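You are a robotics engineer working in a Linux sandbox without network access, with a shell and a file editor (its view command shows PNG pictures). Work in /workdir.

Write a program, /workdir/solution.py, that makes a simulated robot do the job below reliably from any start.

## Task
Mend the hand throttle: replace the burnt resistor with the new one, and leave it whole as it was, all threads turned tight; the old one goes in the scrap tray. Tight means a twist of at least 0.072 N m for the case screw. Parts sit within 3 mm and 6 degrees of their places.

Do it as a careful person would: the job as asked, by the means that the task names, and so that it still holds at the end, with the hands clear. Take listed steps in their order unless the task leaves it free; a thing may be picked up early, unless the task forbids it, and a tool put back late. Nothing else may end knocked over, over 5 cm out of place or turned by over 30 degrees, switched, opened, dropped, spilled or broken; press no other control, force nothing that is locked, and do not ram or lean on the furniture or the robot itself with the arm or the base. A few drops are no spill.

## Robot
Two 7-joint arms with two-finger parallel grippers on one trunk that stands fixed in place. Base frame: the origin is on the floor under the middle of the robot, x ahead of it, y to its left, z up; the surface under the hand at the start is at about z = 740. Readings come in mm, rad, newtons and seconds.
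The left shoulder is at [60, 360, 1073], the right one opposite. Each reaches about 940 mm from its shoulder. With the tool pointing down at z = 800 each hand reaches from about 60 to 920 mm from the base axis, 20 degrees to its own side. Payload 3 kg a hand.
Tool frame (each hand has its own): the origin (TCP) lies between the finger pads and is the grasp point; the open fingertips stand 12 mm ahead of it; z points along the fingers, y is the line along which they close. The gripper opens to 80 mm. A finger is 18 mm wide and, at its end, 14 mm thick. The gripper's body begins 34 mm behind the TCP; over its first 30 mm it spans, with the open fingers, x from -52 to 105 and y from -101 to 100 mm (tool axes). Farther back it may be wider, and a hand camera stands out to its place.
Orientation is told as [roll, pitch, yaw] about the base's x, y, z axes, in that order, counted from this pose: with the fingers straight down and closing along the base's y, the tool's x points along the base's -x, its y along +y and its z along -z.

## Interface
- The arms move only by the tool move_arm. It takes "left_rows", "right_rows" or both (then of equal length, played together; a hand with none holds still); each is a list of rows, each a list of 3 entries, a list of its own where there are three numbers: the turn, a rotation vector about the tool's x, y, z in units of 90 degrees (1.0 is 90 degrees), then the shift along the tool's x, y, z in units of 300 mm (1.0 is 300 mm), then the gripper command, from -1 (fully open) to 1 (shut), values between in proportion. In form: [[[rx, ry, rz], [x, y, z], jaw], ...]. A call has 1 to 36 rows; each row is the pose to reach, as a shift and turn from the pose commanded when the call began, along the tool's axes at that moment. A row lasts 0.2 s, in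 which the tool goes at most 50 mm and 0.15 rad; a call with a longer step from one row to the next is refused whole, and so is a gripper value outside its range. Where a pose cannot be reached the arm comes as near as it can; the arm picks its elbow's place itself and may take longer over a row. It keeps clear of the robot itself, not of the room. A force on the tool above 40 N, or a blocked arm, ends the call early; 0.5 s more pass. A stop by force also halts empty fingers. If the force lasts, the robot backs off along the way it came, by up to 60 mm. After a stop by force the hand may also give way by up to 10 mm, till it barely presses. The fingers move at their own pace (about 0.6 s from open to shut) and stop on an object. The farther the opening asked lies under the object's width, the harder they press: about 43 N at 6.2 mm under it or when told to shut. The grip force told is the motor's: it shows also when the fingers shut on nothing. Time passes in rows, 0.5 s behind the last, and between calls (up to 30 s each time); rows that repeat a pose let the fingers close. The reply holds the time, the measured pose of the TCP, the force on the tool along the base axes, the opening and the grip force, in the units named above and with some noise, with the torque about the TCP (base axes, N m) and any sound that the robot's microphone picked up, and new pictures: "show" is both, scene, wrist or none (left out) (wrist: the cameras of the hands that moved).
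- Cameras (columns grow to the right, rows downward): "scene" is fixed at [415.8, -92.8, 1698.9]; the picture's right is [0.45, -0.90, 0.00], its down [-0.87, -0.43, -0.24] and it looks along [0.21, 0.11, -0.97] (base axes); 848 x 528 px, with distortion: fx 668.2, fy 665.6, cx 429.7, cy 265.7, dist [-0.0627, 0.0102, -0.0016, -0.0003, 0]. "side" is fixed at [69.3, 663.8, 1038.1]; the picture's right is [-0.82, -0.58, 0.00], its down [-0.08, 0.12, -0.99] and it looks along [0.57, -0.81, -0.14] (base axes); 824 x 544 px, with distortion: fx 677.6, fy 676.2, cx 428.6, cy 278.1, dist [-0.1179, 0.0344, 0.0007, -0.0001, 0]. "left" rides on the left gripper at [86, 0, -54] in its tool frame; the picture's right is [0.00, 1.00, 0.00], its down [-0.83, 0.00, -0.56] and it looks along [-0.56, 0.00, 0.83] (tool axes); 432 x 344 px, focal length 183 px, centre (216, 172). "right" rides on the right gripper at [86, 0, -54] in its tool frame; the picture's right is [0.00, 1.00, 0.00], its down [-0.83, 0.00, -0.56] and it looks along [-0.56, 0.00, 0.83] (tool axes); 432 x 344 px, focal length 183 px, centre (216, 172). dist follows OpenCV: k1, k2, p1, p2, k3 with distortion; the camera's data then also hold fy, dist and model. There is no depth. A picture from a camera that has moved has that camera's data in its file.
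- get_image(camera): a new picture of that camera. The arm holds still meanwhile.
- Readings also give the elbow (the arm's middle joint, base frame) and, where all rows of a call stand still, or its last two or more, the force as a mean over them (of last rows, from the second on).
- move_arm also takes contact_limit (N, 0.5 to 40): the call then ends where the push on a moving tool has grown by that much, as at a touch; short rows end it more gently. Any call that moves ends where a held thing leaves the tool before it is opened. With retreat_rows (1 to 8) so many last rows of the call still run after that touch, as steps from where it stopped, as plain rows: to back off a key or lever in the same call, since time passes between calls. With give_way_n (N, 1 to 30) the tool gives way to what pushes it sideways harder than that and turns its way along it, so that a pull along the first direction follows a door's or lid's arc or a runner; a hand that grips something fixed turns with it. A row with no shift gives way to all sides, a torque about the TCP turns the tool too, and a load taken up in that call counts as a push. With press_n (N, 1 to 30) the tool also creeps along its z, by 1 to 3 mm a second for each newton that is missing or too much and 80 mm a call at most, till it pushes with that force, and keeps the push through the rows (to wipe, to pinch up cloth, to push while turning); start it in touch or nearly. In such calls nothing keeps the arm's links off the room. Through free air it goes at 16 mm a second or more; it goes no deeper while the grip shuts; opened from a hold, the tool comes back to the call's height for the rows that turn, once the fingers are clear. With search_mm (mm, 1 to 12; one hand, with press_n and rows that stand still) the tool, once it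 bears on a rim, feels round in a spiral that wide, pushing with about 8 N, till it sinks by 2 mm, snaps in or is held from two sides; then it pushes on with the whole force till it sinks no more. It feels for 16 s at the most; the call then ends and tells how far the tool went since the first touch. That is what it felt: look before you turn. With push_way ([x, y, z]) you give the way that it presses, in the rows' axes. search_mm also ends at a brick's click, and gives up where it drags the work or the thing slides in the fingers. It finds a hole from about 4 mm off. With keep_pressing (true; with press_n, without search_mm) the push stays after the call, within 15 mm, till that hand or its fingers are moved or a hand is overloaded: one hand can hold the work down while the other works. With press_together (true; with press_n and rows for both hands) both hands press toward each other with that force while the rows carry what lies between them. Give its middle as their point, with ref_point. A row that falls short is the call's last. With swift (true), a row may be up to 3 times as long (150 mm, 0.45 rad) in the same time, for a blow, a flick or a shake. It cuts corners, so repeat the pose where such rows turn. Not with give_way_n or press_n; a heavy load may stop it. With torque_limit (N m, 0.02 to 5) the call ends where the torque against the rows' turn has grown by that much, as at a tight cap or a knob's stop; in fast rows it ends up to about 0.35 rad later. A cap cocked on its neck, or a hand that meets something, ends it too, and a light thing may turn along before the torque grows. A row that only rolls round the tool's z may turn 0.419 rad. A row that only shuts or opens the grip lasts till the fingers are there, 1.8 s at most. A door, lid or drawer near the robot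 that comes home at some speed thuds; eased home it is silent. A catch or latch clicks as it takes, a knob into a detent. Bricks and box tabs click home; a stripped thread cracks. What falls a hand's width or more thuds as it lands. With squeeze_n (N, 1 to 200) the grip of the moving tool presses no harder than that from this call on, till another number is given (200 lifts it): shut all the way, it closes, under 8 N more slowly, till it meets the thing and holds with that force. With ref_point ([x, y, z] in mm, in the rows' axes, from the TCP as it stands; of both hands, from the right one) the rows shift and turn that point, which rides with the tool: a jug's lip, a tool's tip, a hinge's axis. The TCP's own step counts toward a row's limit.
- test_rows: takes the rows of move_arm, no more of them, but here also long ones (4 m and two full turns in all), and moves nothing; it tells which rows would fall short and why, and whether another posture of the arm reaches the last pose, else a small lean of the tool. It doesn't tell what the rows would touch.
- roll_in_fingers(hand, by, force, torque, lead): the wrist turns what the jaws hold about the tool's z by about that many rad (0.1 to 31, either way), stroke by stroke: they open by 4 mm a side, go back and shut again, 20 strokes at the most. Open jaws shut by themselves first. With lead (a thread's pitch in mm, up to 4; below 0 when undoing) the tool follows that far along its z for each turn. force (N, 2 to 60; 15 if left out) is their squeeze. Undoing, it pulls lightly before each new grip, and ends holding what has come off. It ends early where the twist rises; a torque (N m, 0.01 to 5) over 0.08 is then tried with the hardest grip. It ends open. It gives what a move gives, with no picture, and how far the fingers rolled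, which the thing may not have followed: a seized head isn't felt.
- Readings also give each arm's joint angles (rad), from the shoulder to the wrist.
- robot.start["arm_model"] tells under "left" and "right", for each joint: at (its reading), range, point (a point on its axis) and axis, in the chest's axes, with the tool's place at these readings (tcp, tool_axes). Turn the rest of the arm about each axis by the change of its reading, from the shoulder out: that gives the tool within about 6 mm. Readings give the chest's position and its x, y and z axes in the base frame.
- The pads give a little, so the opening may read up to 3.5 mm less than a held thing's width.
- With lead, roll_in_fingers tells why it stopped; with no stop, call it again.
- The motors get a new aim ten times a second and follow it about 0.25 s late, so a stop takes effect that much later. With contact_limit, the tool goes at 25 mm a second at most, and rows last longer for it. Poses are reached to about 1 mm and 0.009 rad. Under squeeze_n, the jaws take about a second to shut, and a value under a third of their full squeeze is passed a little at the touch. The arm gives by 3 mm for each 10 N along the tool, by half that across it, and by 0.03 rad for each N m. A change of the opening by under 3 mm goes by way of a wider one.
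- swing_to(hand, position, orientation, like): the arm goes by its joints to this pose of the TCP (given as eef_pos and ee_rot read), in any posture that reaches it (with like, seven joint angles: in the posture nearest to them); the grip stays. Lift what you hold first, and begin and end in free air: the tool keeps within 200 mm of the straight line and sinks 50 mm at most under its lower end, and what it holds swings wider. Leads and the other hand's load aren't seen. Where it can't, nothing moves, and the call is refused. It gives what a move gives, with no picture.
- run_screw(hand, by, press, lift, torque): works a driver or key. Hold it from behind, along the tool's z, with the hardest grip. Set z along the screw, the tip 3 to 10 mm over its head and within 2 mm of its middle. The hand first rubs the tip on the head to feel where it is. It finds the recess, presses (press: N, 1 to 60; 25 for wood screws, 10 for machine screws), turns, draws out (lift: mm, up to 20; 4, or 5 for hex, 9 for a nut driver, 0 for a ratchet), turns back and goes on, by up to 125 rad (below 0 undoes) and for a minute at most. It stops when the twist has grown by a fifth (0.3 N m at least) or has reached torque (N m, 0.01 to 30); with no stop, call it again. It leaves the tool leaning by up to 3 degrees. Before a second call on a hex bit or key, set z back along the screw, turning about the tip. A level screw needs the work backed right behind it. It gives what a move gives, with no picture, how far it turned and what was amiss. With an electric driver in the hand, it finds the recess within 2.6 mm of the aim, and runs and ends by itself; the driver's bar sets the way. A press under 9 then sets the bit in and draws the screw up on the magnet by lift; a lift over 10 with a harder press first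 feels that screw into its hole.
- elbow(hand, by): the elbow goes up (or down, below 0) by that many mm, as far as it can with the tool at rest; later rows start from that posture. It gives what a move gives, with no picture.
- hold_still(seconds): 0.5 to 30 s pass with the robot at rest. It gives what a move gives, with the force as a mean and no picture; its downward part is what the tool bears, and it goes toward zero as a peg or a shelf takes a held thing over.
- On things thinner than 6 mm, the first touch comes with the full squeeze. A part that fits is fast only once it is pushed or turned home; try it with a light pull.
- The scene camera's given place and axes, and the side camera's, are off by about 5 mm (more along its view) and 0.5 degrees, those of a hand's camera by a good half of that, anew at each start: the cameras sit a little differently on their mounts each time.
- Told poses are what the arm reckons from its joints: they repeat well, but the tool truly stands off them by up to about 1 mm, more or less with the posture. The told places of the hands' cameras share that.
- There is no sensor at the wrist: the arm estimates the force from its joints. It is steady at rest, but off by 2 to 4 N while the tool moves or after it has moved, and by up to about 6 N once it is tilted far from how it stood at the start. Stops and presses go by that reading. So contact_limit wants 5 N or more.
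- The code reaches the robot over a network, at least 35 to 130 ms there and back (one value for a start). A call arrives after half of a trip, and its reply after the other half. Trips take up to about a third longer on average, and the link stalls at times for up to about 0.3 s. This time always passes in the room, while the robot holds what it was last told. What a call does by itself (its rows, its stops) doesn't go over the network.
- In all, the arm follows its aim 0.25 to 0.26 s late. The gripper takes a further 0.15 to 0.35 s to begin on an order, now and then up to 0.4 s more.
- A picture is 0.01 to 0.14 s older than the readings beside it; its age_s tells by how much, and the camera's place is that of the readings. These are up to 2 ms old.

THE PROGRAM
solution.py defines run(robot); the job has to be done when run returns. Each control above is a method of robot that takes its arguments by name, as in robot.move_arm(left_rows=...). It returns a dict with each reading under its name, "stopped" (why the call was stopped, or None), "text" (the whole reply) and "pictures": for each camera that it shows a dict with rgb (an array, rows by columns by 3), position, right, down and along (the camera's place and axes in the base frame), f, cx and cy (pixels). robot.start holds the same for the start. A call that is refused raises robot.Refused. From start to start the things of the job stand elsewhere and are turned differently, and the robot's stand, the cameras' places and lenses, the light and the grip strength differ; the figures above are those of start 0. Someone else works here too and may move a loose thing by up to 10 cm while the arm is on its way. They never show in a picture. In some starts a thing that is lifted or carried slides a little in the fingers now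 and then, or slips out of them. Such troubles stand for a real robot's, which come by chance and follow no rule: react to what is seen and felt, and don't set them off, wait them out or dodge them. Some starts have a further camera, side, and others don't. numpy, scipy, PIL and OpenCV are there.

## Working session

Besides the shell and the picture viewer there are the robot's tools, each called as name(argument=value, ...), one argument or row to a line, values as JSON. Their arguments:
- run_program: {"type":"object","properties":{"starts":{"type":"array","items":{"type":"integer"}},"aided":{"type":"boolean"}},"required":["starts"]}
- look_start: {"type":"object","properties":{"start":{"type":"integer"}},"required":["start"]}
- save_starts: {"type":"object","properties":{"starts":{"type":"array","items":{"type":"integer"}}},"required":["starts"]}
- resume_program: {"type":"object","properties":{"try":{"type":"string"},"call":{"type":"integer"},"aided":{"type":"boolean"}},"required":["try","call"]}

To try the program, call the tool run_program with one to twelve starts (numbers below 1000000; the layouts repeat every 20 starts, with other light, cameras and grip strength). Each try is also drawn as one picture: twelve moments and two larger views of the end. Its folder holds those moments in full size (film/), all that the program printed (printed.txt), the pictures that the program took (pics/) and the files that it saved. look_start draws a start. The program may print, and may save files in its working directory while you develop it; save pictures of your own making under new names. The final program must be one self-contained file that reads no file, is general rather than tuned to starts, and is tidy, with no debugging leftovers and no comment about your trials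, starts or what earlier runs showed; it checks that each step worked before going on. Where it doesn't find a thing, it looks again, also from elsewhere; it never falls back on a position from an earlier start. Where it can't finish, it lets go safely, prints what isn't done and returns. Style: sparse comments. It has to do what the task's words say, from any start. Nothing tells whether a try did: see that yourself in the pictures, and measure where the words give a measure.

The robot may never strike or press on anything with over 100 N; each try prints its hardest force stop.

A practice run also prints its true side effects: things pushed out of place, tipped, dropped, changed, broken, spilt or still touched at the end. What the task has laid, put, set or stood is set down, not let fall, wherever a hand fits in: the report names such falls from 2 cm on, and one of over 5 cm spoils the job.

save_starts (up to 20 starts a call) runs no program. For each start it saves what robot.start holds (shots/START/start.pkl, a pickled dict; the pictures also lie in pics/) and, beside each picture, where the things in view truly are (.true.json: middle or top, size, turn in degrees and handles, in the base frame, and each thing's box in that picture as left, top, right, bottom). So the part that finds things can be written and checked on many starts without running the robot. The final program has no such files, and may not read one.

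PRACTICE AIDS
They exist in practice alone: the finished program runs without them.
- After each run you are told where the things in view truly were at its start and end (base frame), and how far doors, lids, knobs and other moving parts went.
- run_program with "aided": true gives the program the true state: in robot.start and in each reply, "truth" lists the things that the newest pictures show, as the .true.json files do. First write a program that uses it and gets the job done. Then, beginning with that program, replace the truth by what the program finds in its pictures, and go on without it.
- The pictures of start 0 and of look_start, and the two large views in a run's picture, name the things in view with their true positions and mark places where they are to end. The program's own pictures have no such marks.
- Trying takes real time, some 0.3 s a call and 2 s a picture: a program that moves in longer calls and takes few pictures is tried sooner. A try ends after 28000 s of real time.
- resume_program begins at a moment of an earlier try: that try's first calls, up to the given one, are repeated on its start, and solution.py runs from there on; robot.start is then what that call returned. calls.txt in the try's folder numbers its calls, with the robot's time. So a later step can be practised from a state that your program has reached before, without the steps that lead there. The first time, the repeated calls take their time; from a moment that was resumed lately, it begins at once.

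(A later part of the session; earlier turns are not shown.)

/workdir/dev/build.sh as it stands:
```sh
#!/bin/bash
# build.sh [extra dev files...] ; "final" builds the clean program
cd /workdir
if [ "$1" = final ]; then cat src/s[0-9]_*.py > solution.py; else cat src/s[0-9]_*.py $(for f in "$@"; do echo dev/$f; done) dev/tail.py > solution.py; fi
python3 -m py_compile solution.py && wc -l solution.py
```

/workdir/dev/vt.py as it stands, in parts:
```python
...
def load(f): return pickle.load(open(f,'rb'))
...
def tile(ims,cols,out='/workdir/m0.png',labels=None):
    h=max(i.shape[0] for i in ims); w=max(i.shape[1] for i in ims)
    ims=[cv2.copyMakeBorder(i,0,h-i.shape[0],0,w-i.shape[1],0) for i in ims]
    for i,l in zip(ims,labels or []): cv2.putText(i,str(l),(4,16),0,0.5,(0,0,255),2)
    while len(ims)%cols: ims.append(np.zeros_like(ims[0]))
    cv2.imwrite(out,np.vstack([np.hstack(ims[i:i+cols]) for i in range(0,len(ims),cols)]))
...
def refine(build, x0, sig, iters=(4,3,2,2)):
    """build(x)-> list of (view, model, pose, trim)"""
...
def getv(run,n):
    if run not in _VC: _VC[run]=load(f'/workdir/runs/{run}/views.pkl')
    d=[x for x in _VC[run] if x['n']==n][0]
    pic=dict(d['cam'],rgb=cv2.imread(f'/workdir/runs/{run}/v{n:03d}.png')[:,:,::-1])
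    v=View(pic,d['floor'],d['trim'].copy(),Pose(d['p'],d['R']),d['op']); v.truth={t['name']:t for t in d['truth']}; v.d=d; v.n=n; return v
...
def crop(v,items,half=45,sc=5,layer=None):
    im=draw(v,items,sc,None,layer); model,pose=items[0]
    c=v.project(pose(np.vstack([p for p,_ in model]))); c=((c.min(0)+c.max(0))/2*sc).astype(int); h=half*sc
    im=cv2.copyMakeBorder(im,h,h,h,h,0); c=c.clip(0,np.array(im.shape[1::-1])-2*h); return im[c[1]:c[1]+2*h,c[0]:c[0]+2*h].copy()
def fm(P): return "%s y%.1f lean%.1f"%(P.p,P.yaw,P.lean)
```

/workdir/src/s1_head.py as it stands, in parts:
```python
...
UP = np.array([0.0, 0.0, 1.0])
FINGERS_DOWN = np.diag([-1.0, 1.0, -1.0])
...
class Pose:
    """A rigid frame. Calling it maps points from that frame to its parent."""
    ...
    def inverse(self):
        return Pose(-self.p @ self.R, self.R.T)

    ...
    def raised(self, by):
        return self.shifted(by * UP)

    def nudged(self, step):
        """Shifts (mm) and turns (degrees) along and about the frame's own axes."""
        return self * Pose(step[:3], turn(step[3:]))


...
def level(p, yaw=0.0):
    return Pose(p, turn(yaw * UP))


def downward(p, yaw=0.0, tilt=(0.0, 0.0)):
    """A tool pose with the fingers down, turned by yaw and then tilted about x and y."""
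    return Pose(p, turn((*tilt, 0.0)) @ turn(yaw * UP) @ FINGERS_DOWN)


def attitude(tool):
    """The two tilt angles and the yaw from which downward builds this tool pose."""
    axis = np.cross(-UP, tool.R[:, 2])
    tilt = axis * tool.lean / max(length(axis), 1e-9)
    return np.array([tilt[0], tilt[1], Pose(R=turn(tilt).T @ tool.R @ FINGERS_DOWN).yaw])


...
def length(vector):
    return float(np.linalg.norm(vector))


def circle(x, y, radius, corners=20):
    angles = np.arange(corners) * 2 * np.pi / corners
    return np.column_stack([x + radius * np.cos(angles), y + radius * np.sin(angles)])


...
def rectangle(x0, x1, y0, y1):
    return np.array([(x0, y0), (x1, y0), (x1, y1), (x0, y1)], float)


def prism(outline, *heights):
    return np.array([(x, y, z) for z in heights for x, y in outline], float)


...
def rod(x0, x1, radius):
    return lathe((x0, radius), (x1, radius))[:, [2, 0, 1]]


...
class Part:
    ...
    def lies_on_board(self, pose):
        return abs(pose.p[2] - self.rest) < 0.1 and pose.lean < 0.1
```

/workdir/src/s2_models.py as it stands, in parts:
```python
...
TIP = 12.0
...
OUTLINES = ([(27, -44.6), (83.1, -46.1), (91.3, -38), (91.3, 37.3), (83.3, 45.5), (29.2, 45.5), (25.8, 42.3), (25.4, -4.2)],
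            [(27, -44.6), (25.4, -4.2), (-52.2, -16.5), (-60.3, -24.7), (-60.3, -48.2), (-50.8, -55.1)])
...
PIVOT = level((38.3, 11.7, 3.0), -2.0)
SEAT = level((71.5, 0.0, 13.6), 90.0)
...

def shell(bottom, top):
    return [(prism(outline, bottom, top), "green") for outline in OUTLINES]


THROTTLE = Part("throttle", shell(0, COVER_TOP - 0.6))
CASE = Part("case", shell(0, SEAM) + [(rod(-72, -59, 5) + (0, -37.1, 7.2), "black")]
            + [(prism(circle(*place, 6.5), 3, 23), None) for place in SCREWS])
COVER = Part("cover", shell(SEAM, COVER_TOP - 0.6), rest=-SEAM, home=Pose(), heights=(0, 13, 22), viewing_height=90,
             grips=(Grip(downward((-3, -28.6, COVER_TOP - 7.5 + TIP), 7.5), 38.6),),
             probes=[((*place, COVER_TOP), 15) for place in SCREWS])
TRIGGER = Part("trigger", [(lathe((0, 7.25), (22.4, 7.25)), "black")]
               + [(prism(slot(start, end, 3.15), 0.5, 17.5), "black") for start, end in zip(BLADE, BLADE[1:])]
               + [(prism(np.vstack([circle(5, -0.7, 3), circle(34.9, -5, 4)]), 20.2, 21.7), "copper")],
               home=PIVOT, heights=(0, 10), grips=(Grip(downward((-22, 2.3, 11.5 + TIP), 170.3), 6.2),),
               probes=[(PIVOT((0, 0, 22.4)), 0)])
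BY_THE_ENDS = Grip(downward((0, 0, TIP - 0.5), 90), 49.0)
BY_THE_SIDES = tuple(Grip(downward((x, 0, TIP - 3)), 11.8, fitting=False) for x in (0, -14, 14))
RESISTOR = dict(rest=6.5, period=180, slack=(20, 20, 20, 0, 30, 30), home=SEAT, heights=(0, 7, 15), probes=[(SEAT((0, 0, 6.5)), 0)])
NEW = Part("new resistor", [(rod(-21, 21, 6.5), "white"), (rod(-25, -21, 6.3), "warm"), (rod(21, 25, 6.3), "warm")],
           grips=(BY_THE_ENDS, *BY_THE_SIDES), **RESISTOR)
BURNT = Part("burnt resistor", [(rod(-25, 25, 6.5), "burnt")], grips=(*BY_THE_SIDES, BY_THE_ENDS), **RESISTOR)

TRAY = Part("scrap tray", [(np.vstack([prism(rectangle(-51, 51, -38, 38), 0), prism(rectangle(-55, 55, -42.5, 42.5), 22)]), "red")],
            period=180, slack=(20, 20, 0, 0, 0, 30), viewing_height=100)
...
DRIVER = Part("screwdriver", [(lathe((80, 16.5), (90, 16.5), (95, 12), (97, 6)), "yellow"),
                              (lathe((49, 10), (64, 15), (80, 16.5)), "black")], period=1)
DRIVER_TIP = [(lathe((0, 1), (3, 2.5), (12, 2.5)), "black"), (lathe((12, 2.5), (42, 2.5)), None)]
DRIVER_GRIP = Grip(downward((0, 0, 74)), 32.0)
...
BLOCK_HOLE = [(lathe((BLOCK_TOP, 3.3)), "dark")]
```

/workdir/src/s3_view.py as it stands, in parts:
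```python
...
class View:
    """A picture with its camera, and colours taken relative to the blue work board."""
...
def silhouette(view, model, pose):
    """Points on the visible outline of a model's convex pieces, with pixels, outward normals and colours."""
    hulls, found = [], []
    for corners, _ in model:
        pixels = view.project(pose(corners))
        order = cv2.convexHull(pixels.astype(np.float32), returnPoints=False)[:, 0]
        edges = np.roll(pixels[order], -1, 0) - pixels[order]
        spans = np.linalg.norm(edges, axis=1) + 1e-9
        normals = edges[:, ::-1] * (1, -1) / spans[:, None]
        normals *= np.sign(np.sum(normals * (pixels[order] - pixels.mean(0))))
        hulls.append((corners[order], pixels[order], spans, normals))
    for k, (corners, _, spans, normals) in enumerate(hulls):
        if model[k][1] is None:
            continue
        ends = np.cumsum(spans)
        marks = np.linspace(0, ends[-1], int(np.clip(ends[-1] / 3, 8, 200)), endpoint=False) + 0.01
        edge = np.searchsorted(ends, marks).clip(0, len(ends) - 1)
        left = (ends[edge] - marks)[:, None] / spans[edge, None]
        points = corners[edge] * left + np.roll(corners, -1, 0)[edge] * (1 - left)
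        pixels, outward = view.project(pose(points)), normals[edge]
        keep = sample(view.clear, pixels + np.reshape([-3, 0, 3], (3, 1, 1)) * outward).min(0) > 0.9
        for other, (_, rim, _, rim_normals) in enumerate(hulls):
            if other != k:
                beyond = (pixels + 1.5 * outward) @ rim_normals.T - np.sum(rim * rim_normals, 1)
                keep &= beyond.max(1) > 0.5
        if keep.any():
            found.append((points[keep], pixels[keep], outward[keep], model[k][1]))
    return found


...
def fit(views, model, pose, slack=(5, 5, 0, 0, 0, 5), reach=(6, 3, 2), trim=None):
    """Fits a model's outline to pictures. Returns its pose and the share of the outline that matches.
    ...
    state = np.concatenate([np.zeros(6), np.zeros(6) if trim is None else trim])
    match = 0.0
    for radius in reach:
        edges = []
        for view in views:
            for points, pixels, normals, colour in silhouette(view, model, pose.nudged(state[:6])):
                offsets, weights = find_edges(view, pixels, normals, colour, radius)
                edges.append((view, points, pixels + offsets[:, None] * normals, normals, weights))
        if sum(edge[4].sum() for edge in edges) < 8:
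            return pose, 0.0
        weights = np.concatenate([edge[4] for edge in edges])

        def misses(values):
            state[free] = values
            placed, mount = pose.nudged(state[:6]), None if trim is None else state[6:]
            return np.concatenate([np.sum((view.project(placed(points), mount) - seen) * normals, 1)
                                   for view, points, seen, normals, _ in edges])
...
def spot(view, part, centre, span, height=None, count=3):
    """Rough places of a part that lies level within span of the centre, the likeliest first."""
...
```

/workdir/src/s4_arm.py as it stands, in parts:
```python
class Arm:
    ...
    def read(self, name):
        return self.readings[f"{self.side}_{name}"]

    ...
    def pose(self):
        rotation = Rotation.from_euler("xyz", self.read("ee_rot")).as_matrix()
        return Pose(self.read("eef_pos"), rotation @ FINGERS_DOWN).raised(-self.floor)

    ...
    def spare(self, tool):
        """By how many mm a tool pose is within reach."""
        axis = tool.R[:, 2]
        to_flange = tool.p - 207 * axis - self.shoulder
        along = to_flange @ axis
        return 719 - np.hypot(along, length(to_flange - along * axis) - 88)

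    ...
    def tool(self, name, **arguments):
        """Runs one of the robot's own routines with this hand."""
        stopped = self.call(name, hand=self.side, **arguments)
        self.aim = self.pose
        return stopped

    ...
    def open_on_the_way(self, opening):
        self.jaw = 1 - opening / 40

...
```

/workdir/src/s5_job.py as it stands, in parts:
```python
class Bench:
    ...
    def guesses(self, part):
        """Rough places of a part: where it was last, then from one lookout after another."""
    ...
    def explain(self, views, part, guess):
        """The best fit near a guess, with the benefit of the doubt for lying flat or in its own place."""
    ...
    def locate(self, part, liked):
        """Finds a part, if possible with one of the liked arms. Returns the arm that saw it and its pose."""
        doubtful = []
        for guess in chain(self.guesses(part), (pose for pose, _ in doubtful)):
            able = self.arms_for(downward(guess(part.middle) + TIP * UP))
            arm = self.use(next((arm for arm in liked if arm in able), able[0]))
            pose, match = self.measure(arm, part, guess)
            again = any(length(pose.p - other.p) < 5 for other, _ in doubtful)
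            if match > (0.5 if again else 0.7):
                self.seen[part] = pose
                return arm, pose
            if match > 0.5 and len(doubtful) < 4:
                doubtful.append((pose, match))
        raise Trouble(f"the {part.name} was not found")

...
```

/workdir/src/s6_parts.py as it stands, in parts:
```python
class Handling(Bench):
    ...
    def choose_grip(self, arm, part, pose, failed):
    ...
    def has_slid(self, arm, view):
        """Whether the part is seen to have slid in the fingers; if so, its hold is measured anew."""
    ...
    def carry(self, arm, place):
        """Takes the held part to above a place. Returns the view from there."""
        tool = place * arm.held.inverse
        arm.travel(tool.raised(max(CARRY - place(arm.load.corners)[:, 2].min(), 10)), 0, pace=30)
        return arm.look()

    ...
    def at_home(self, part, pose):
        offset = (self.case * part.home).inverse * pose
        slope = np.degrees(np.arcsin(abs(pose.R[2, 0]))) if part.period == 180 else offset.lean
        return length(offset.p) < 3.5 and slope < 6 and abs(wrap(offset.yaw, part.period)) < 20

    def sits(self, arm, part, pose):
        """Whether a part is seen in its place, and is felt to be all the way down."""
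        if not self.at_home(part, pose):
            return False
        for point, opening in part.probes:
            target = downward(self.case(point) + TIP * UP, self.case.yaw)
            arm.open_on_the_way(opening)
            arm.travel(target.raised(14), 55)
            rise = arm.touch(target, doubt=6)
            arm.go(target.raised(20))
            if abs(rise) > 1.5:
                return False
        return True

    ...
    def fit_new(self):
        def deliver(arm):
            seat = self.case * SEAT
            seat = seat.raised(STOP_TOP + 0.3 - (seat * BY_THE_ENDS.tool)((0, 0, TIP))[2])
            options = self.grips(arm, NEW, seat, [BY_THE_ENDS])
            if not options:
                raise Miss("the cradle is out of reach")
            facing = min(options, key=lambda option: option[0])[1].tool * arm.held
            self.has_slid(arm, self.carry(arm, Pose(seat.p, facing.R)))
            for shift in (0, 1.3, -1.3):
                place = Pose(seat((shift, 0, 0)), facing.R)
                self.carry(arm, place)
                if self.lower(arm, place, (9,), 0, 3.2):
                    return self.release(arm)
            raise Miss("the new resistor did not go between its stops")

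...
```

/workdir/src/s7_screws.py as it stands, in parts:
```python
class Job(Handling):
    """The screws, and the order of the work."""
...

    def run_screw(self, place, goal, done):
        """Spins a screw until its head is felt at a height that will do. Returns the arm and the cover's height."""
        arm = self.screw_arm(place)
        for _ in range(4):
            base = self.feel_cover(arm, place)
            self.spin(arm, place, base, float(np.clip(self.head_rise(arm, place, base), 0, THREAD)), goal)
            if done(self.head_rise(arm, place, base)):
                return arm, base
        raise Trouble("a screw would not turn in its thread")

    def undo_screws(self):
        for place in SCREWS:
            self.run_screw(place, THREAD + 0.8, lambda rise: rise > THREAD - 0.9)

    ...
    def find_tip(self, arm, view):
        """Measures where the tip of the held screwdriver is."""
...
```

```bash
cd /workdir; python3 - <<'E'
def sub(f,*pairs):
    s=open(f).read()
    for a,b in pairs:
        assert a in s,(f,a)
        s=s.replace(a,b)
    open(f,'w').write(s)
sub('src/s2_models.py',("for x in (0, -14, 14))","for x in (-3, 14, -14))"))
sub('src/s3_view.py',("np.clip(ends[-1] / 3, 8, 200)","np.clip(ends[-1] / 3, 16, 200)"),("for edge in edges) < 8:","for edge in edges) < 5:"))
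sub('src/s4_arm.py',("        axis = tool.R[:, 2]\n        self.open_on_the_way(width + margin)","        axis, self.width = tool.R[:, 2], width\n        self.open_on_the_way(width + margin)"))
sub('src/s5_job.py',('''        doubtful = []
        for guess in chain(self.guesses(part), (pose for pose, _ in doubtful)):''','''        known, doubtful = [self.seen[part]] if part in self.seen else [], []
        for guess in chain(self.guesses(part), doubtful):'''),
('''            again = any(length(pose.p - other.p) < 5 for other, _ in doubtful)
            if match > (0.5 if again else 0.7):''','''            expected = any(length((pose.p - other.p)[:2]) < 12 for other in known + doubtful)
            if match > (0.5 if expected else 0.75):'''),("doubtful.append((pose, match))","doubtful.append(pose)"))
sub('src/s6_parts.py',('''            target = downward(self.case(point) + TIP * UP, self.case.yaw)
''','''            pitch = 0 if arm.spare(downward(self.case(point))) > 10 else -8
            target = downward(self.case(point), self.case.yaw, (0, pitch)) * Pose(-TIP * UP)
'''),('''            facing = min(options, key=lambda option: option[0])[1].tool * arm.held
            self.has_slid(arm, self.carry(arm, Pose(seat.p, facing.R)))
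            for shift in (0, 1.3, -1.3):
                place = Pose(seat((shift, 0, 0)), facing.R)
                self.carry(arm, place)
''','''            tool = min(options, key=lambda option: option[0])[1].tool
            self.has_slid(arm, self.carry(arm, Pose(seat.p, tool.R @ arm.held.R)))
            for shift in (0, 1.3, -1.3):
                place = Pose(seat((shift, 0, 0)), tool.R @ arm.held.R)
                self.carry(arm, place)
'''))
sub('src/s7_screws.py',("def run_screw(self, place","def turn_screw(self, place"),("self.run_screw(place","self.turn_screw(place"))
E
dev/build.sh
cat > dev/t17.py <<'E'
exec(open('/workdir/dev/vt.py').read())
import types,time
st=load('/workdir/shots/0/start.pkl')
class R:
    start=st; Refused=Exception
j=Job(R()); run='018_start0'
j.case=level((541.2,75.6,0),0)
def show(g): print('  grip',j.case.inverse(g.tool.p),attitude(g.tool).round(),g.width)
for part,ns,guess,arm in [(COVER,(89,91),j.case,j.left),(TRIGGER,(119,121),j.case*PIVOT,j.left),(TRIGGER,(145,147),level((491,116,0),-2),j.left),(BURNT,(157,159),j.case*SEAT,j.right),(BURNT,(183,185),level((597,-165,10),90),j.right),(NEW,(193,195),level((652,-21,6.5),52),j.left),(NEW,(216,218),j.case*SEAT,j.left),(TRAY,(152,154),level((595,-167,0),143),j.right)]:
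    t=time.time(); j.views=[getv(run,n) for n in ns]; P,m=j.explain(j.views,part,guess); print(part.name,fm(P),round(m,2),part.lies_on_board(P),part.home and j.at_home(part,P))
    if part.grips: show(j.choose_grip(arm,part,P,[]))
    print('  %.2fs'%(time.time()-t))
trim=np.array([0.4,-0.85,-2.3,-0.2,-0.12,-0.08])
def ov(f):
    d=load('/workdir/runs/'+f+'.pkl'); T=Pose(d['p'],d['R']).raised(-746); return View(d['pic'],746,trim,T,float(d['op']))
a7,a8,b2=ov('002_start0/a7'),ov('002_start0/a8'),ov('003_start0/b2')
g=spot(a8,DRIVER,j.case((0,280,0)),180,count=2); print([(fm(p),s) for p,s in g])
h=DRIVER_GRIP.tool.p; model=[(c-h,k) for c,k in DRIVER.pieces]
P,m=fit([a7,a8],model,level(g[0][0].p+h),(20,20,0,4,4,0),(12,6,3,3)); D=P*Pose(-h); print(fm(P),m,fm(D))
j.left.held=Pose((0,0,74.5),FINGERS_DOWN); j.find_tip(j.left,b2); print(j.left.held.p, j.left.held.R[:,2])
H,m=fit([b2],BLOCK_HOLE,level((557,368,0)),(8,8,0,0,0,0),(8,4,2)); print(fm(H),m)
tile([crop(a8,[(model,P)],50,4),crop(a7,[(model,P)],50,4),crop(b2,[(DRIVER_TIP,b2.tool*j.left.held),(BLOCK_HOLE,H)],33,6)],3)
E
python3 dev/t17.py
```

```text
1350 solution.py
cover [541.53  76.24   0.14] y0.2 lean0.3 0.81 False True
  grip [ -2.36 -27.9   33.72] [-0.  0.  8.] 38.6
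  0.12s
trigger [579.5  87.3   3. ] y-2.5 lean0.0 0.93 False True
  grip [16.42 14.97 26.5 ] [  0.  -0. 168.] 6.2
  0.14s
trigger [491.97 116.14   0.  ] y-0.3 lean0.0 0.95 True False
  grip [-71.22  42.94  23.5 ] [  0.  -0. 170.] 6.2
  0.13s
burnt resistor [612.7  75.6  13.6] y90.4 lean0.0 0.78 False True
  grip [69.49 -3.01 22.37] [  0. -13.  90.] 11.8
  0.09s
burnt resistor [ 597.39 -164.81    9.75] y91.2 lean0.4 0.67 False False
  grip [  56.22 -242.09   18.68] [-8. -0. 91.] 11.8
  0.08s
new resistor [652.54 -20.95   6.5 ] y52.5 lean0.0 0.82 True False
  grip [111.34 -96.55  18.  ] [  0.  -0. -38.] 49.0
  0.17s
new resistor [612.7  75.6  13.6] y90.1 lean0.0 0.95 False True
  grip [69.48 -3.   22.37] [  0. -13. -90.] 11.8
  0.15s
scrap tray [ 595.45 -167.68    0.  ] y143.7 lean0.0 0.56 True None
  0.07s
[('[554.7 369.1   0. ] y0.0 lean0.0', 0.6413537859916687)]
[557.95 368.39  74.  ] y0.0 lean0.4 0.51 [558.04 367.85   0.  ] y0.0 lean0.4
[-4.   -4.99 74.5 ] [ 0.05  0.07 -1.  ]
[559.68 364.92   0.  ] y0.0 lean0.0 1.0
```

View /workdir/m0.png

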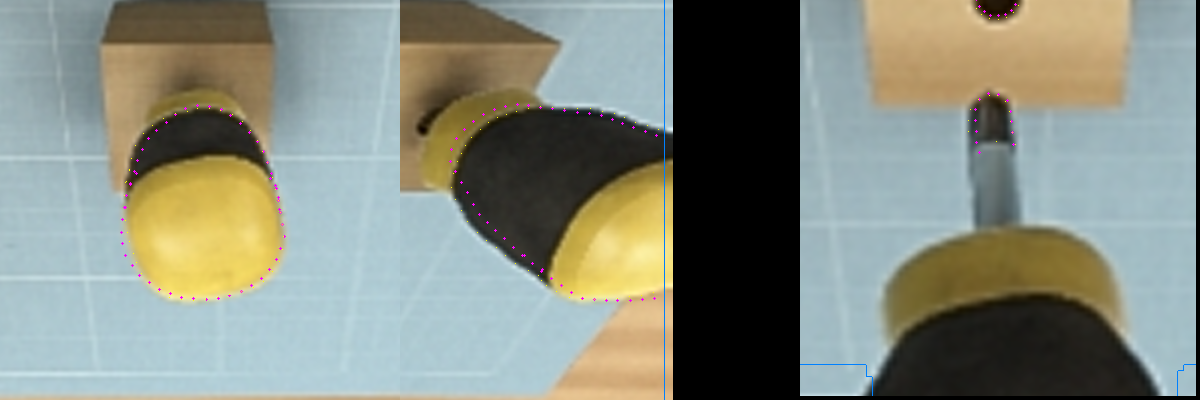

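```bash
cd /workdir; cat > dev/t18.py <<'E'
exec(open('/workdir/dev/vt.py').read())
import re
def collect(name,maxn=5):
    out=[]
    for run in ['018_start0','018_start1','018_start2','018_start6','018_start8','018_start17']:
        for l in open(f'/workdir/runs/{run}/log.txt'):
            m=re.match(r"  FIT measure\S* \['%s'\] \[(\d+), (\d+)\] \[(.*?)\] r-?0.0 p-?0.0 y(\S+) m(\S+)"%name,l)
            if m and float(m[5])>.4:
                out.append(([getv(run,int(m[1])),getv(run,int(m[2]))],level([float(x) for x in m[3].split()],float(m[4])))); break
    return out
def rr(a,b,r): return np.vstack([circle(sx*(a-r),sy*(b-r),r,16) for sx in(-1,1) for sy in(-1,1)])
T=collect('scrap tray')
tm=lambda x:[(np.vstack([prism(rr(x[0],x[1],x[2]),0),prism(rr(x[3],x[4],x[5]),x[6])]),'red')]
x=refine(lambda x:[(v,tm(x),P.nudged((*x[7+3*j:9+3*j],0,0,0,x[9+3*j])),None) for j,(vs,P) in enumerate(T) for v in vs],[51,38,6,55,42.5,7,22]+[0]*3*len(T),[3,3,3,2,2,3,1]+[2]*3*len(T)); print(x[:7])
print([round(fit(vs,tm(x),P)[1],2) for vs,P in T],[round(fit(vs,TRAY.pieces,P)[1],2) for vs,P in T])
ims=[crop(T[0][0][1],[(tm(x),T[0][1])],100,2),crop(T[2][0][0],[(tm(x),T[2][1])],100,2)]
N=collect('new resistor')
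nm=lambda x:[(rod(-x[0],x[0],x[1]),'white'),(rod(-x[2],-x[0],x[3]),'warm'),(rod(x[0],x[2],x[3]),'warm')]
x=refine(lambda x:[(v,nm(x),P.nudged((*x[4+3*j:6+3*j],0,0,0,x[6+3*j])),None) for j,(vs,P) in enumerate(N) for v in vs],[21,6.5,25,6.3]+[0]*3*len(N),[.3,1,1,1]+[2]*3*len(N)); print(x[:4])
print([round(fit(vs,nm(x),P)[1],2) for vs,P in N],[round(fit(vs,NEW.pieces,P)[1],2) for vs,P in N])
ims+=[crop(N[0][0][k],[(NEW.pieces,N[0][1])],40,5) for k in(0,1)]
tile(ims,4)
E
python3 dev/t18.py
```

```text
cost 0.348224864955634
[51.   38.    6.   54.82 41.98  8.01 20.12]
[0.92, 0.92, 0.83, 0.68] [0.46, 0.47, 0.51, 0.78]
cost 0.1844506862262698
[20.87  5.89 25.1   6.23]
[0.98, 0.96, 0.88, 0.94, 0.98, 0.51] [0.72, 0.84, 0.73, 0.77, 0.9, 0.51]
```

View /workdir/m0.png

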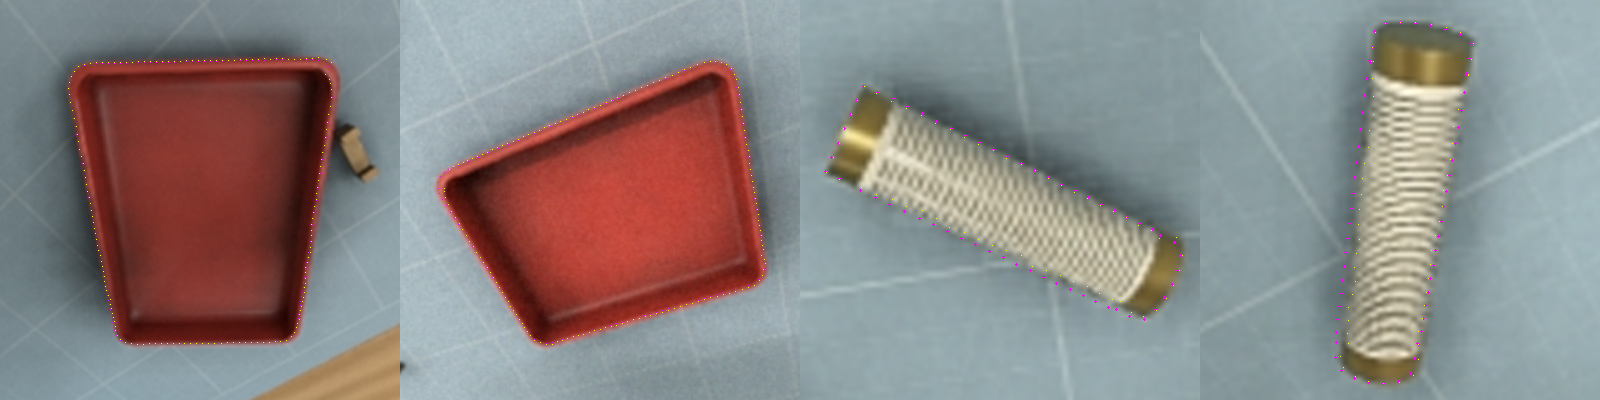

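```bash
cd /workdir; cat > dev/sub.py <<'E'
def sub(f,*pairs):
    f='/workdir/src/'+f; s=open(f).read()
    for a,b in pairs:
        assert a in s,(f,a)
        s=s.replace(a,b)
    open(f,'w').write(s)
E
python3 - <<'E'
exec(open('/workdir/dev/sub.py').read())
sub('s2_models.py',('''[(rod(-21, 21, 6.5), "white"), (rod(-25, -21, 6.3), "warm"), (rod(21, 25, 6.3), "warm")],
           grips''','''resistor("white", "warm"), grips'''),('''[(rod(-25, 25, 6.5), "burnt")]''','''resistor("burnt", "burnt")'''),
('''def shell(bottom, top):
    return [(prism(outline, bottom, top), "green") for outline in OUTLINES]
''','''def shell(bottom, top):
    return [(prism(outline, bottom, top), "green") for outline in OUTLINES]


def resistor(winding, caps):
    return [(rod(-21, 21, 5.9), winding), (rod(-25, -21, 6.3), caps), (rod(21, 25, 6.3), caps)]
'''),("SEAT((0, 0, 6.5))","SEAT((0, 0, 6))"),("rest=6.5,","rest=6.4,"),
("prism(rectangle(-51, 51, -38, 38), 0), prism(rectangle(-55, 55, -42.5, 42.5), 22)","prism(rounded(51, 38, 6), 0), prism(rounded(54.8, 42, 8), 20.2)"))
sub('s1_head.py',('''def prism(''','''def rounded(x, y, radius):
    return np.vstack([circle(a * (x - radius), b * (y - radius), radius, 16) for a, b in product((-1, 1), repeat=2)])


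def prism('''))
E
dev/build.sh; python3 dev/t17.py | head -22
```

```text
1357 solution.py
cover [541.53  76.24   0.14] y0.2 lean0.3 0.81 False True
  grip [ -2.36 -27.9   33.72] [-0.  0.  8.] 38.6
  0.10s
trigger [579.5  87.3   3. ] y-2.5 lean0.0 0.93 False True
  grip [16.42 14.97 26.5 ] [  0.  -0. 168.] 6.2
  0.14s
trigger [491.97 116.14   0.  ] y-0.3 lean0.0 0.95 True False
  grip [-71.22  42.94  23.5 ] [  0.  -0. 170.] 6.2
  0.14s
burnt resistor [612.7  75.6  13.6] y90.2 lean0.0 0.75 False True
  grip [69.49 -3.01 22.37] [  0. -13.  90.] 11.8
  0.14s
burnt resistor [ 598.06 -165.13   11.74] y92.2 lean3.4 0.63 False False
  grip [  56.3  -226.24   19.91] [-3. -0. 92.] 11.8
  0.16s
new resistor [652.95 -21.25   6.4 ] y53.2 lean0.0 1.07 True False
  grip [111.75 -96.85  17.9 ] [  0.  -0. -37.] 49.0
  0.10s
new resistor [612.7  75.6  13.6] y90.0 lean0.0 0.98 False True
  grip [69.48 -3.   22.37] [  0. -13. -90.] 11.8
  0.12s
scrap tray [ 595.24 -167.49    0.  ] y144.0 lean0.0 1.03 True None
```

run_program(
  starts=[0,1,2,3,4,5,6,7,8,9,17,19],
  aided=true,
)

```text
start 0: the program ran to its end; ended at 597 s after 303 calls; force stops 0; side effects: none; picture: runs/019_start0/film.png
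truly, at the start (base frame, mm): new resistor middle [652.0, -21.0, 752.0], turned -127.0 degrees; wiper trigger middle [575.0, 91.0, 760.0], turned -90.0 degrees; throttle cover middle [555.0, 70.0, 767.0], turned -90.0 degrees; case screw middle [577.0, 111.0, 771.0], turned -90.0 degrees; case screw middle [503.0, 42.0, 771.0], turned -90.0 degrees; burnt resistor middle [611.0, 75.0, 760.0], turned -90.0 degrees; scrap tray inside top [596.0, -167.0, 750.0], turned -37.0 degrees; stubby screwdriver middle [559.0, 371.0, 794.0], turned 76.0 degrees; scrap tray middle [596.0, -167.0, 757.0], turned -37.0 degrees; throttle work board middle [540.0, 75.0, 760.0], turned -90.0 degrees; throttle case middle [549.0, 70.0, 757.0], turned -90.0 degrees
truly, at the end (base frame, mm): new resistor middle [652.0, -21.0, 752.0], turned -127.0 degrees; wiper trigger middle [449.0, 165.0, 757.0], turned -100.0 degrees; throttle cover middle [566.0, 211.0, 754.0], turned -90.0 degrees; case screw middle [588.0, 251.0, 758.0], turned 4.0 degrees; case screw middle [514.0, 182.0, 758.0], turned -11.0 degrees; burnt resistor middle [595.0, -168.0, 757.0], turned -90.0 degrees; scrap tray inside top [591.0, -166.0, 750.0], turned -37.0 degrees; stubby screwdriver middle [558.0, 371.0, 794.0], turned 58.0 degrees; scrap tray middle [591.0, -166.0, 757.0], turned -37.0 degrees; throttle work board middle [540.0, 75.0, 760.0], turned -90.0 degrees; throttle case middle [550.0, 71.0, 757.0], turned -90.0 degrees
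Stopped because the right arm was stopped: stopped in row 16 (right hand): the arm was blocked; the commanded pose is now the measured one. Not done: scrap the burnt resistor, fit the new resistor, put the trigger back, put the cover back, tighten the screws, set the trigger straight.

start 1: the program ran to its end; ended at 534 s after 273 calls; force stops 0; side effects: none; picture: runs/019_start1/film.png
truly, at the start (base frame, mm): new resistor middle [546.0, -77.0, 752.0], turned -39.0 degrees; wiper trigger middle [625.0, 41.0, 760.0], turned -90.0 degrees; throttle cover middle [605.0, 21.0, 767.0], turned -90.0 degrees; case screw middle [627.0, 61.0, 771.0], turned -90.0 degrees; case screw middle [553.0, -8.0, 771.0], turned -90.0 degrees; scrap tray inside top [608.0, -213.0, 750.0], turned -20.0 degrees; stubby screwdriver middle [608.0, 321.0, 794.0], turned 76.0 degrees; scrap tray middle [608.0, -213.0, 757.0], turned -20.0 degrees; throttle work board middle [590.0, 25.0, 760.0], turned -90.0 degrees; throttle case middle [599.0, 21.0, 757.0], turned -90.0 degrees; throttle leaflet middle [906.0, 39.0, 873.0], turned -78.0 degrees
truly, at the end (base frame, mm): new resistor middle [546.0, -77.0, 753.0], turned -39.0 degrees; wiper trigger middle [538.0, 70.0, 757.0], turned -87.0 degrees; throttle cover middle [616.0, 162.0, 754.0], turned -89.0 degrees; case screw middle [637.0, 202.0, 758.0], turned -17.0 degrees; burnt resistor middle [606.0, -212.0, 757.0], turned -90.0 degrees; scrap tray inside top [603.0, -213.0, 750.0], turned -20.0 degrees; stubby screwdriver middle [608.0, 321.0, 794.0], turned 59.0 degrees; scrap tray middle [603.0, -213.0, 757.0], turned -20.0 degrees
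Stopped because the burnt resistor was not found. Not done: scrap the burnt resistor, fit the new resistor, put the trigger back, put the cover back, tighten the screws, set the trigger straight.

start 2: the program ran to its end; ended at 540 s after 270 calls; force stops 0; side effects: none; picture: runs/019_start2/film.png
truly, at the start (base frame, mm): new resistor middle [577.0, -56.0, 752.0], turned -80.0 degrees; wiper trigger middle [575.0, 91.0, 760.0], turned -90.0 degrees; throttle cover middle [555.0, 71.0, 767.0], turned -90.0 degrees; case screw middle [577.0, 111.0, 771.0], turned -90.0 degrees; case screw middle [503.0, 42.0, 771.0], turned -90.0 degrees; burnt resistor middle [611.0, 75.0, 760.0], turned -90.0 degrees; scrap tray inside top [530.0, -210.0, 750.0], turned -90.0 degrees; stubby screwdriver middle [558.0, 371.0, 794.0], turned 76.0 degrees; scrap tray middle [530.0, -210.0, 757.0], turned -90.0 degrees; throttle leaflet middle [844.0, 11.0, 873.0], turned -85.0 degrees; throttle work board middle [540.0, 75.0, 760.0], turned -90.0 degrees; throttle case middle [549.0, 71.0, 757.0], turned -90.0 degrees
truly, at the end (base frame, mm): new resistor middle [577.0, -56.0, 752.0], turned -80.0 degrees; wiper trigger middle [485.0, 119.0, 757.0], turned -90.0 degrees; throttle cover middle [564.0, 210.0, 754.0], turned -89.0 degrees; case screw middle [587.0, 251.0, 758.0], turned 6.0 degrees; case screw middle [513.0, 181.0, 758.0], turned 6.0 degrees; burnt resistor middle [529.0, -211.0, 757.0], turned -89.0 degrees; scrap tray inside top [527.0, -209.0, 750.0], turned -90.0 degrees; stubby screwdriver middle [558.0, 371.0, 794.0], turned 58.0 degrees; scrap tray middle [527.0, -209.0, 757.0], turned -90.0 degrees; throttle work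 board middle [540.0, 75.0, 760.0], turned -90.0 degrees; throttle case middle [547.0, 71.0, 757.0], turned -91.0 degrees
Stopped because the burnt resistor was not found. Not done: scrap the burnt resistor, fit the new resistor, put the trigger back, put the cover back, tighten the screws, set the trigger straight.

start 3: the program ran to its end; ended at 598 s after 302 calls; force stops 0; side effects: none; picture: runs/019_start3/film.png
truly, at the start (base frame, mm): new resistor middle [616.0, -103.0, 752.0], turned -60.0 degrees; wiper trigger middle [725.0, 41.0, 760.0], turned -90.0 degrees; throttle cover middle [705.0, 21.0, 767.0], turned -90.0 degrees; case screw middle [727.0, 61.0, 771.0], turned -90.0 degrees; case screw middle [653.0, -8.0, 771.0], turned -90.0 degrees; burnt resistor middle [761.0, 25.0, 760.0], turned -90.0 degrees; scrap tray inside top [754.0, -211.0, 750.0], turned 166.0 degrees; stubby screwdriver middle [708.0, 321.0, 794.0], turned 76.0 degrees; throttle work board middle [690.0, 25.0, 760.0], turned -90.0 degrees; scrap tray middle [754.0, -211.0, 757.0], turned 166.0 degrees; throttle case middle [699.0, 21.0, 757.0], turned -90.0 degrees
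truly, at the end (base frame, mm): new resistor middle [616.0, -103.0, 753.0], turned -60.0 degrees; wiper trigger middle [638.0, 70.0, 757.0], turned -90.0 degrees; throttle cover middle [715.0, 161.0, 754.0], turned -91.0 degrees; case screw middle [738.0, 201.0, 758.0], turned -14.0 degrees; case screw middle [663.0, 133.0, 758.0], turned 0.0 degrees; burnt resistor middle [755.0, -212.0, 756.0], turned -90.0 degrees; scrap tray inside top [754.0, -211.0, 750.0], turned 166.0 degrees; stubby screwdriver middle [708.0, 321.0, 794.0], turned 59.0 degrees
Stopped because the burnt resistor was not found. Not done: scrap the burnt resistor, fit the new resistor, put the trigger back, put the cover back, tighten the screws, set the trigger straight.

start 4: the program ran to its end; ended at 620 s after 312 calls; force stops 0; side effects: none; picture: runs/019_start4/film.png
truly, at the start (base frame, mm): new resistor middle [617.0, 191.0, 752.0], turned -88.0 degrees; wiper trigger middle [675.0, 91.0, 760.0], turned -90.0 degrees; throttle cover middle [655.0, 70.0, 767.0], turned -90.0 degrees; case screw middle [677.0, 111.0, 771.0], turned -90.0 degrees; case screw middle [603.0, 42.0, 771.0], turned -90.0 degrees; scrap tray inside top [630.0, -210.0, 750.0], turned -90.0 degrees; scrap tray middle [630.0, -210.0, 757.0], turned -90.0 degrees; stubby screwdriver middle [659.0, 371.0, 794.0], turned 76.0 degrees; throttle work board middle [640.0, 75.0, 760.0], turned -90.0 degrees; throttle case middle [649.0, 70.0, 757.0], turned -90.0 degrees
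truly, at the end (base frame, mm): new resistor middle [617.0, 191.0, 753.0], turned -88.0 degrees; wiper trigger middle [588.0, 120.0, 757.0], turned -90.0 degrees; throttle cover middle [697.0, 220.0, 754.0], turned -61.0 degrees; case screw middle [696.0, 266.0, 758.0], turned 26.0 degrees; case screw middle [666.0, 170.0, 758.0], turned 31.0 degrees; burnt resistor middle [628.0, -211.0, 757.0], turned -90.0 degrees; scrap tray inside top [626.0, -210.0, 750.0], turned -90.0 degrees; stubby screwdriver middle [658.0, 371.0, 794.0], turned 58.0 degrees; scrap tray middle [626.0, -210.0, 757.0], turned -90.0 degrees
Stopped because the burnt resistor was not found. Not done: scrap the burnt resistor, fit the new resistor, put the trigger back, put the cover back, tighten the screws, set the trigger straight.

start 5: the program ran to its end; ended at 684 s after 354 calls; force stops 0; side effects: none; picture: runs/019_start5/film.png
truly, at the start (base frame, mm): new resistor middle [612.0, -161.0, 752.0], turned 33.0 degrees; wiper trigger middle [675.0, 41.0, 760.0], turned -90.0 degrees; throttle cover middle [655.0, 21.0, 767.0], turned -90.0 degrees; case screw middle [677.0, 61.0, 771.0], turned -90.0 degrees; case screw middle [603.0, -8.0, 771.0], turned -90.0 degrees; burnt resistor middle [711.0, 25.0, 760.0], turned -90.0 degrees; scrap tray inside top [630.0, -260.0, 750.0], turned -90.0 degrees; scrap tray middle [630.0, -260.0, 757.0], turned -90.0 degrees; stubby screwdriver middle [658.0, 321.0, 794.0], turned 76.0 degrees; throttle work board middle [640.0, 25.0, 760.0], turned -90.0 degrees; throttle case middle [649.0, 21.0, 757.0], turned -90.0 degrees
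truly, at the end (base frame, mm): new resistor middle [612.0, -161.0, 753.0], turned 33.0 degrees; wiper trigger middle [589.0, 68.0, 757.0], turned -99.0 degrees; throttle cover middle [667.0, 161.0, 754.0], turned -91.0 degrees; case screw middle [689.0, 201.0, 758.0], turned 6.0 degrees; case screw middle [615.0, 133.0, 758.0], turned -43.0 degrees; burnt resistor middle [631.0, -261.0, 757.0], turned -90.0 degrees; scrap tray inside top [625.0, -259.0, 750.0], turned -90.0 degrees; stubby screwdriver middle [658.0, 321.0, 794.0], turned 58.0 degrees; scrap tray middle [625.0, -259.0, 757.0], turned -90.0 degrees
Stopped because the burnt resistor was not found. Not done: scrap the burnt resistor, fit the new resistor, put the trigger back, put the cover back, tighten the screws, set the trigger straight.

start 6: the program ran to its end; ended at 577 s after 286 calls; force stops 0; side effects: none; picture: runs/019_start6/film.png
truly, at the start (base frame, mm): new resistor middle [851.0, -204.0, 752.0], turned -21.0 degrees; wiper trigger middle [775.0, -9.0, 760.0], turned -90.0 degrees; throttle cover middle [755.0, -30.0, 767.0], turned -90.0 degrees; case screw middle [777.0, 11.0, 771.0], turned -90.0 degrees; case screw middle [703.0, -58.0, 771.0], turned -90.0 degrees; burnt resistor middle [811.0, -25.0, 760.0], turned -90.0 degrees; scrap tray inside top [730.0, -310.0, 750.0], turned -90.0 degrees; scrap tray middle [730.0, -310.0, 757.0], turned -90.0 degrees; stubby screwdriver middle [759.0, 271.0, 794.0], turned 76.0 degrees; throttle work board middle [740.0, -25.0, 760.0], turned -90.0 degrees; throttle case middle [749.0, -30.0, 757.0], turned -90.0 degrees
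truly, at the end (base frame, mm): new resistor middle [851.0, -204.0, 753.0], turned -21.0 degrees; wiper trigger middle [766.0, -121.0, 757.0], turned -90.0 degrees; throttle cover middle [697.0, 50.0, 754.0], turned -60.0 degrees; case screw middle [696.0, 96.0, 758.0], turned 17.0 degrees; case screw middle [666.0, -1.0, 758.0], turned 51.0 degrees; burnt resistor middle [726.0, -311.0, 756.0], turned -90.0 degrees; scrap tray inside top [723.0, -310.0, 750.0], turned -90.0 degrees; scrap tray middle [723.0, -310.0, 757.0], turned -90.0 degrees; stubby screwdriver middle [758.0, 271.0, 794.0], turned 58.0 degrees
Stopped because the burnt resistor is out of reach. Not done: scrap the burnt resistor, fit the new resistor, put the trigger back, put the cover back, tighten the screws, set the trigger straight.

start 7: the program ran to its end; ended at 575 s after 296 calls; force stops 0; side effects: none; picture: runs/019_start7/film.png
truly, at the start (base frame, mm): new resistor middle [569.0, -50.0, 752.0], turned -99.0 degrees; wiper trigger middle [675.0, 91.0, 760.0], turned -90.0 degrees; throttle cover middle [655.0, 70.0, 767.0], turned -90.0 degrees; case screw middle [677.0, 111.0, 771.0], turned -90.0 degrees; case screw middle [603.0, 42.0, 771.0], turned -90.0 degrees; burnt resistor middle [711.0, 75.0, 760.0], turned -90.0 degrees; scrap tray inside top [630.0, -210.0, 750.0], turned -90.0 degrees; stubby screwdriver middle [659.0, 371.0, 794.0], turned 76.0 degrees; scrap tray middle [630.0, -210.0, 757.0], turned -90.0 degrees; throttle work board middle [640.0, 75.0, 760.0], turned -90.0 degrees; throttle case middle [649.0, 70.0, 757.0], turned -90.0 degrees
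truly, at the end (base frame, mm): new resistor middle [570.0, -49.0, 753.0], turned -99.0 degrees; wiper trigger middle [589.0, 121.0, 757.0], turned -91.0 degrees; throttle cover middle [677.0, 212.0, 754.0], turned -92.0 degrees; case screw middle [700.0, 252.0, 758.0], turned -29.0 degrees; case screw middle [624.0, 185.0, 758.0], turned 1.0 degrees; burnt resistor middle [630.0, -211.0, 757.0], turned -90.0 degrees; scrap tray inside top [627.0, -209.0, 750.0], turned -90.0 degrees; stubby screwdriver middle [659.0, 372.0, 794.0], turned 54.0 degrees; scrap tray middle [627.0, -209.0, 757.0], turned -90.0 degrees
Stopped because the burnt resistor was not found. Not done: scrap the burnt resistor, fit the new resistor, put the trigger back, put the cover back, tighten the screws, set the trigger straight.

start 8: the program ran to its end; ended at 565 s after 288 calls; force stops 0; side effects: none; picture: runs/019_start8/film.png
truly, at the start (base frame, mm): new resistor middle [794.0, -151.0, 752.0], turned 173.0 degrees; wiper trigger middle [725.0, 91.0, 760.0], turned -90.0 degrees; throttle cover middle [705.0, 70.0, 767.0], turned -90.0 degrees; case screw middle [727.0, 111.0, 771.0], turned -90.0 degrees; case screw middle [653.0, 42.0, 771.0], turned -90.0 degrees; burnt resistor middle [761.0, 75.0, 760.0], turned -90.0 degrees; scrap tray inside top [680.0, -210.0, 750.0], turned -90.0 degrees; scrap tray middle [680.0, -210.0, 757.0], turned -90.0 degrees; stubby screwdriver middle [709.0, 371.0, 794.0], turned 76.0 degrees; throttle work board middle [690.0, 75.0, 760.0], turned -90.0 degrees; throttle case middle [699.0, 70.0, 757.0], turned -90.0 degrees
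truly, at the end (base frame, mm): new resistor middle [794.0, -151.0, 753.0], turned 174.0 degrees; wiper trigger middle [638.0, 120.0, 757.0], turned -88.0 degrees; throttle cover middle [716.0, 210.0, 754.0], turned -90.0 degrees; case screw middle [737.0, 251.0, 758.0], turned -136.0 degrees; case screw middle [664.0, 182.0, 758.0], turned -44.0 degrees; burnt resistor middle [680.0, -211.0, 756.0], turned -90.0 degrees; scrap tray inside top [681.0, -210.0, 750.0], turned -90.0 degrees; stubby screwdriver middle [708.0, 371.0, 794.0], turned 58.0 degrees; scrap tray middle [681.0, -210.0, 757.0], turned -90.0 degrees
Stopped because the burnt resistor was not found. Not done: scrap the burnt resistor, fit the new resistor, put the trigger back, put the cover back, tighten the screws, set the trigger straight.

start 9: the program ran to its end; ended at 665 s after 338 calls; force stops 0; side effects: none; picture: runs/019_start9/film.png
truly, at the start (base frame, mm): new resistor middle [694.0, -186.0, 752.0], turned 93.0 degrees; wiper trigger middle [675.0, 41.0, 760.0], turned -90.0 degrees; throttle cover middle [655.0, 21.0, 767.0], turned -90.0 degrees; case screw middle [677.0, 61.0, 771.0], turned -90.0 degrees; case screw middle [603.0, -8.0, 771.0], turned -90.0 degrees; burnt resistor middle [711.0, 25.0, 760.0], turned -90.0 degrees; scrap tray inside top [630.0, -260.0, 750.0], turned -90.0 degrees; stubby screwdriver middle [658.0, 321.0, 794.0], turned 76.0 degrees; scrap tray middle [630.0, -260.0, 757.0], turned -90.0 degrees; throttle work board middle [640.0, 25.0, 760.0], turned -90.0 degrees; throttle case middle [649.0, 21.0, 757.0], turned -90.0 degrees; throttle leaflet middle [958.0, 2.0, 873.0], turned -94.0 degrees
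truly, at the end (base frame, mm): new resistor middle [694.0, -185.0, 753.0], turned 93.0 degrees; wiper trigger middle [590.0, 69.0, 757.0], turned -102.0 degrees; throttle cover middle [676.0, 162.0, 754.0], turned -92.0 degrees; case screw middle [699.0, 202.0, 758.0], turned -9.0 degrees; case screw middle [624.0, 134.0, 758.0], turned -92.0 degrees; burnt resistor middle [632.0, -260.0, 757.0], turned -91.0 degrees; scrap tray inside top [627.0, -259.0, 750.0], turned -90.0 degrees; stubby screwdriver middle [659.0, 322.0, 794.0], turned 60.0 degrees; scrap tray middle [627.0, -259.0, 757.0], turned -90.0 degrees
Stopped because the burnt resistor was not found. Not done: scrap the burnt resistor, fit the new resistor, put the trigger back, put the cover back, tighten the screws, set the trigger straight.

start 17: the program ran to its end; ended at 567 s after 297 calls; force stops 0; side effects: none; picture: runs/019_start17/film.png
truly, at the start (base frame, mm): new resistor middle [653.0, -14.0, 752.0], turned -163.0 degrees; wiper trigger middle [775.0, 91.0, 760.0], turned -90.0 degrees; throttle cover middle [755.0, 70.0, 767.0], turned -90.0 degrees; case screw middle [777.0, 111.0, 771.0], turned -90.0 degrees; case screw middle [703.0, 42.0, 771.0], turned -90.0 degrees; burnt resistor middle [811.0, 75.0, 760.0], turned -90.0 degrees; scrap tray inside top [730.0, -210.0, 750.0], turned -90.0 degrees; scrap tray middle [730.0, -210.0, 757.0], turned -90.0 degrees; stubby screwdriver middle [759.0, 371.0, 794.0], turned 76.0 degrees; throttle work board middle [740.0, 75.0, 760.0], turned -90.0 degrees; throttle case middle [749.0, 70.0, 757.0], turned -90.0 degrees
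truly, at the end (base frame, mm): new resistor middle [654.0, -14.0, 753.0], turned -163.0 degrees; wiper trigger middle [689.0, 121.0, 757.0], turned -88.0 degrees; throttle cover middle [766.0, 211.0, 754.0], turned -90.0 degrees; case screw middle [788.0, 252.0, 758.0], turned -1.0 degrees; case screw middle [714.0, 183.0, 758.0], turned 4.0 degrees; burnt resistor middle [727.0, -210.0, 756.0], turned -90.0 degrees; scrap tray inside top [731.0, -210.0, 750.0], turned -90.0 degrees; stubby screwdriver middle [759.0, 371.0, 794.0], turned 55.0 degrees; scrap tray middle [731.0, -210.0, 757.0], turned -90.0 degrees
Stopped because the right arm was stopped: stopped in row 14 (right hand): the arm was blocked (forearm on something outside); the commanded pose is now the measured one. Not done: scrap the burnt resistor, fit the new resistor, put the trigger back, put the cover back, tighten the screws, set the trigger straight.

start 19: the program ran to its end; ended at 1029 s after 564 calls; force stops 0; side effects: none; picture: runs/019_start19/film.png
truly, at the start (base frame, mm): new resistor middle [664.0, -123.0, 752.0], turned 102.0 degrees; wiper trigger middle [725.0, -9.0, 760.0], turned -90.0 degrees; throttle cover middle [705.0, -29.0, 767.0], turned -90.0 degrees; case screw middle [727.0, 11.0, 771.0], turned -90.0 degrees; case screw middle [653.0, -58.0, 771.0], turned -90.0 degrees; scrap tray inside top [708.0, -248.0, 750.0], turned 54.0 degrees; stubby screwdriver middle [708.0, 271.0, 794.0], turned 76.0 degrees; throttle work board middle [690.0, -25.0, 760.0], turned -90.0 degrees; throttle case middle [699.0, -29.0, 757.0], turned -90.0 degrees; scrap tray middle [708.0, -248.0, 757.0], turned 54.0 degrees
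truly, at the end (base frame, mm): new resistor middle [664.0, -123.0, 753.0], turned 102.0 degrees; wiper trigger middle [638.0, 19.0, 757.0], turned -88.0 degrees; throttle cover middle [716.0, 111.0, 754.0], turned -89.0 degrees; case screw middle [737.0, 152.0, 758.0], turned -4.0 degrees; case screw middle [664.0, 82.0, 758.0], turned 6.0 degrees; burnt resistor middle [711.0, -248.0, 756.0], turned -88.0 degrees; scrap tray inside top [705.0, -247.0, 750.0], turned 54.0 degrees; stubby screwdriver middle [708.0, 271.0, 794.0], turned 58.0 degrees; scrap tray middle [705.0, -247.0, 757.0], turned 54.0 degrees
Stopped because the burnt resistor would not go where it belongs. Not done: scrap the burnt resistor, fit the new resistor, put the trigger back, put the cover back, tighten the screws, set the trigger straight.
```

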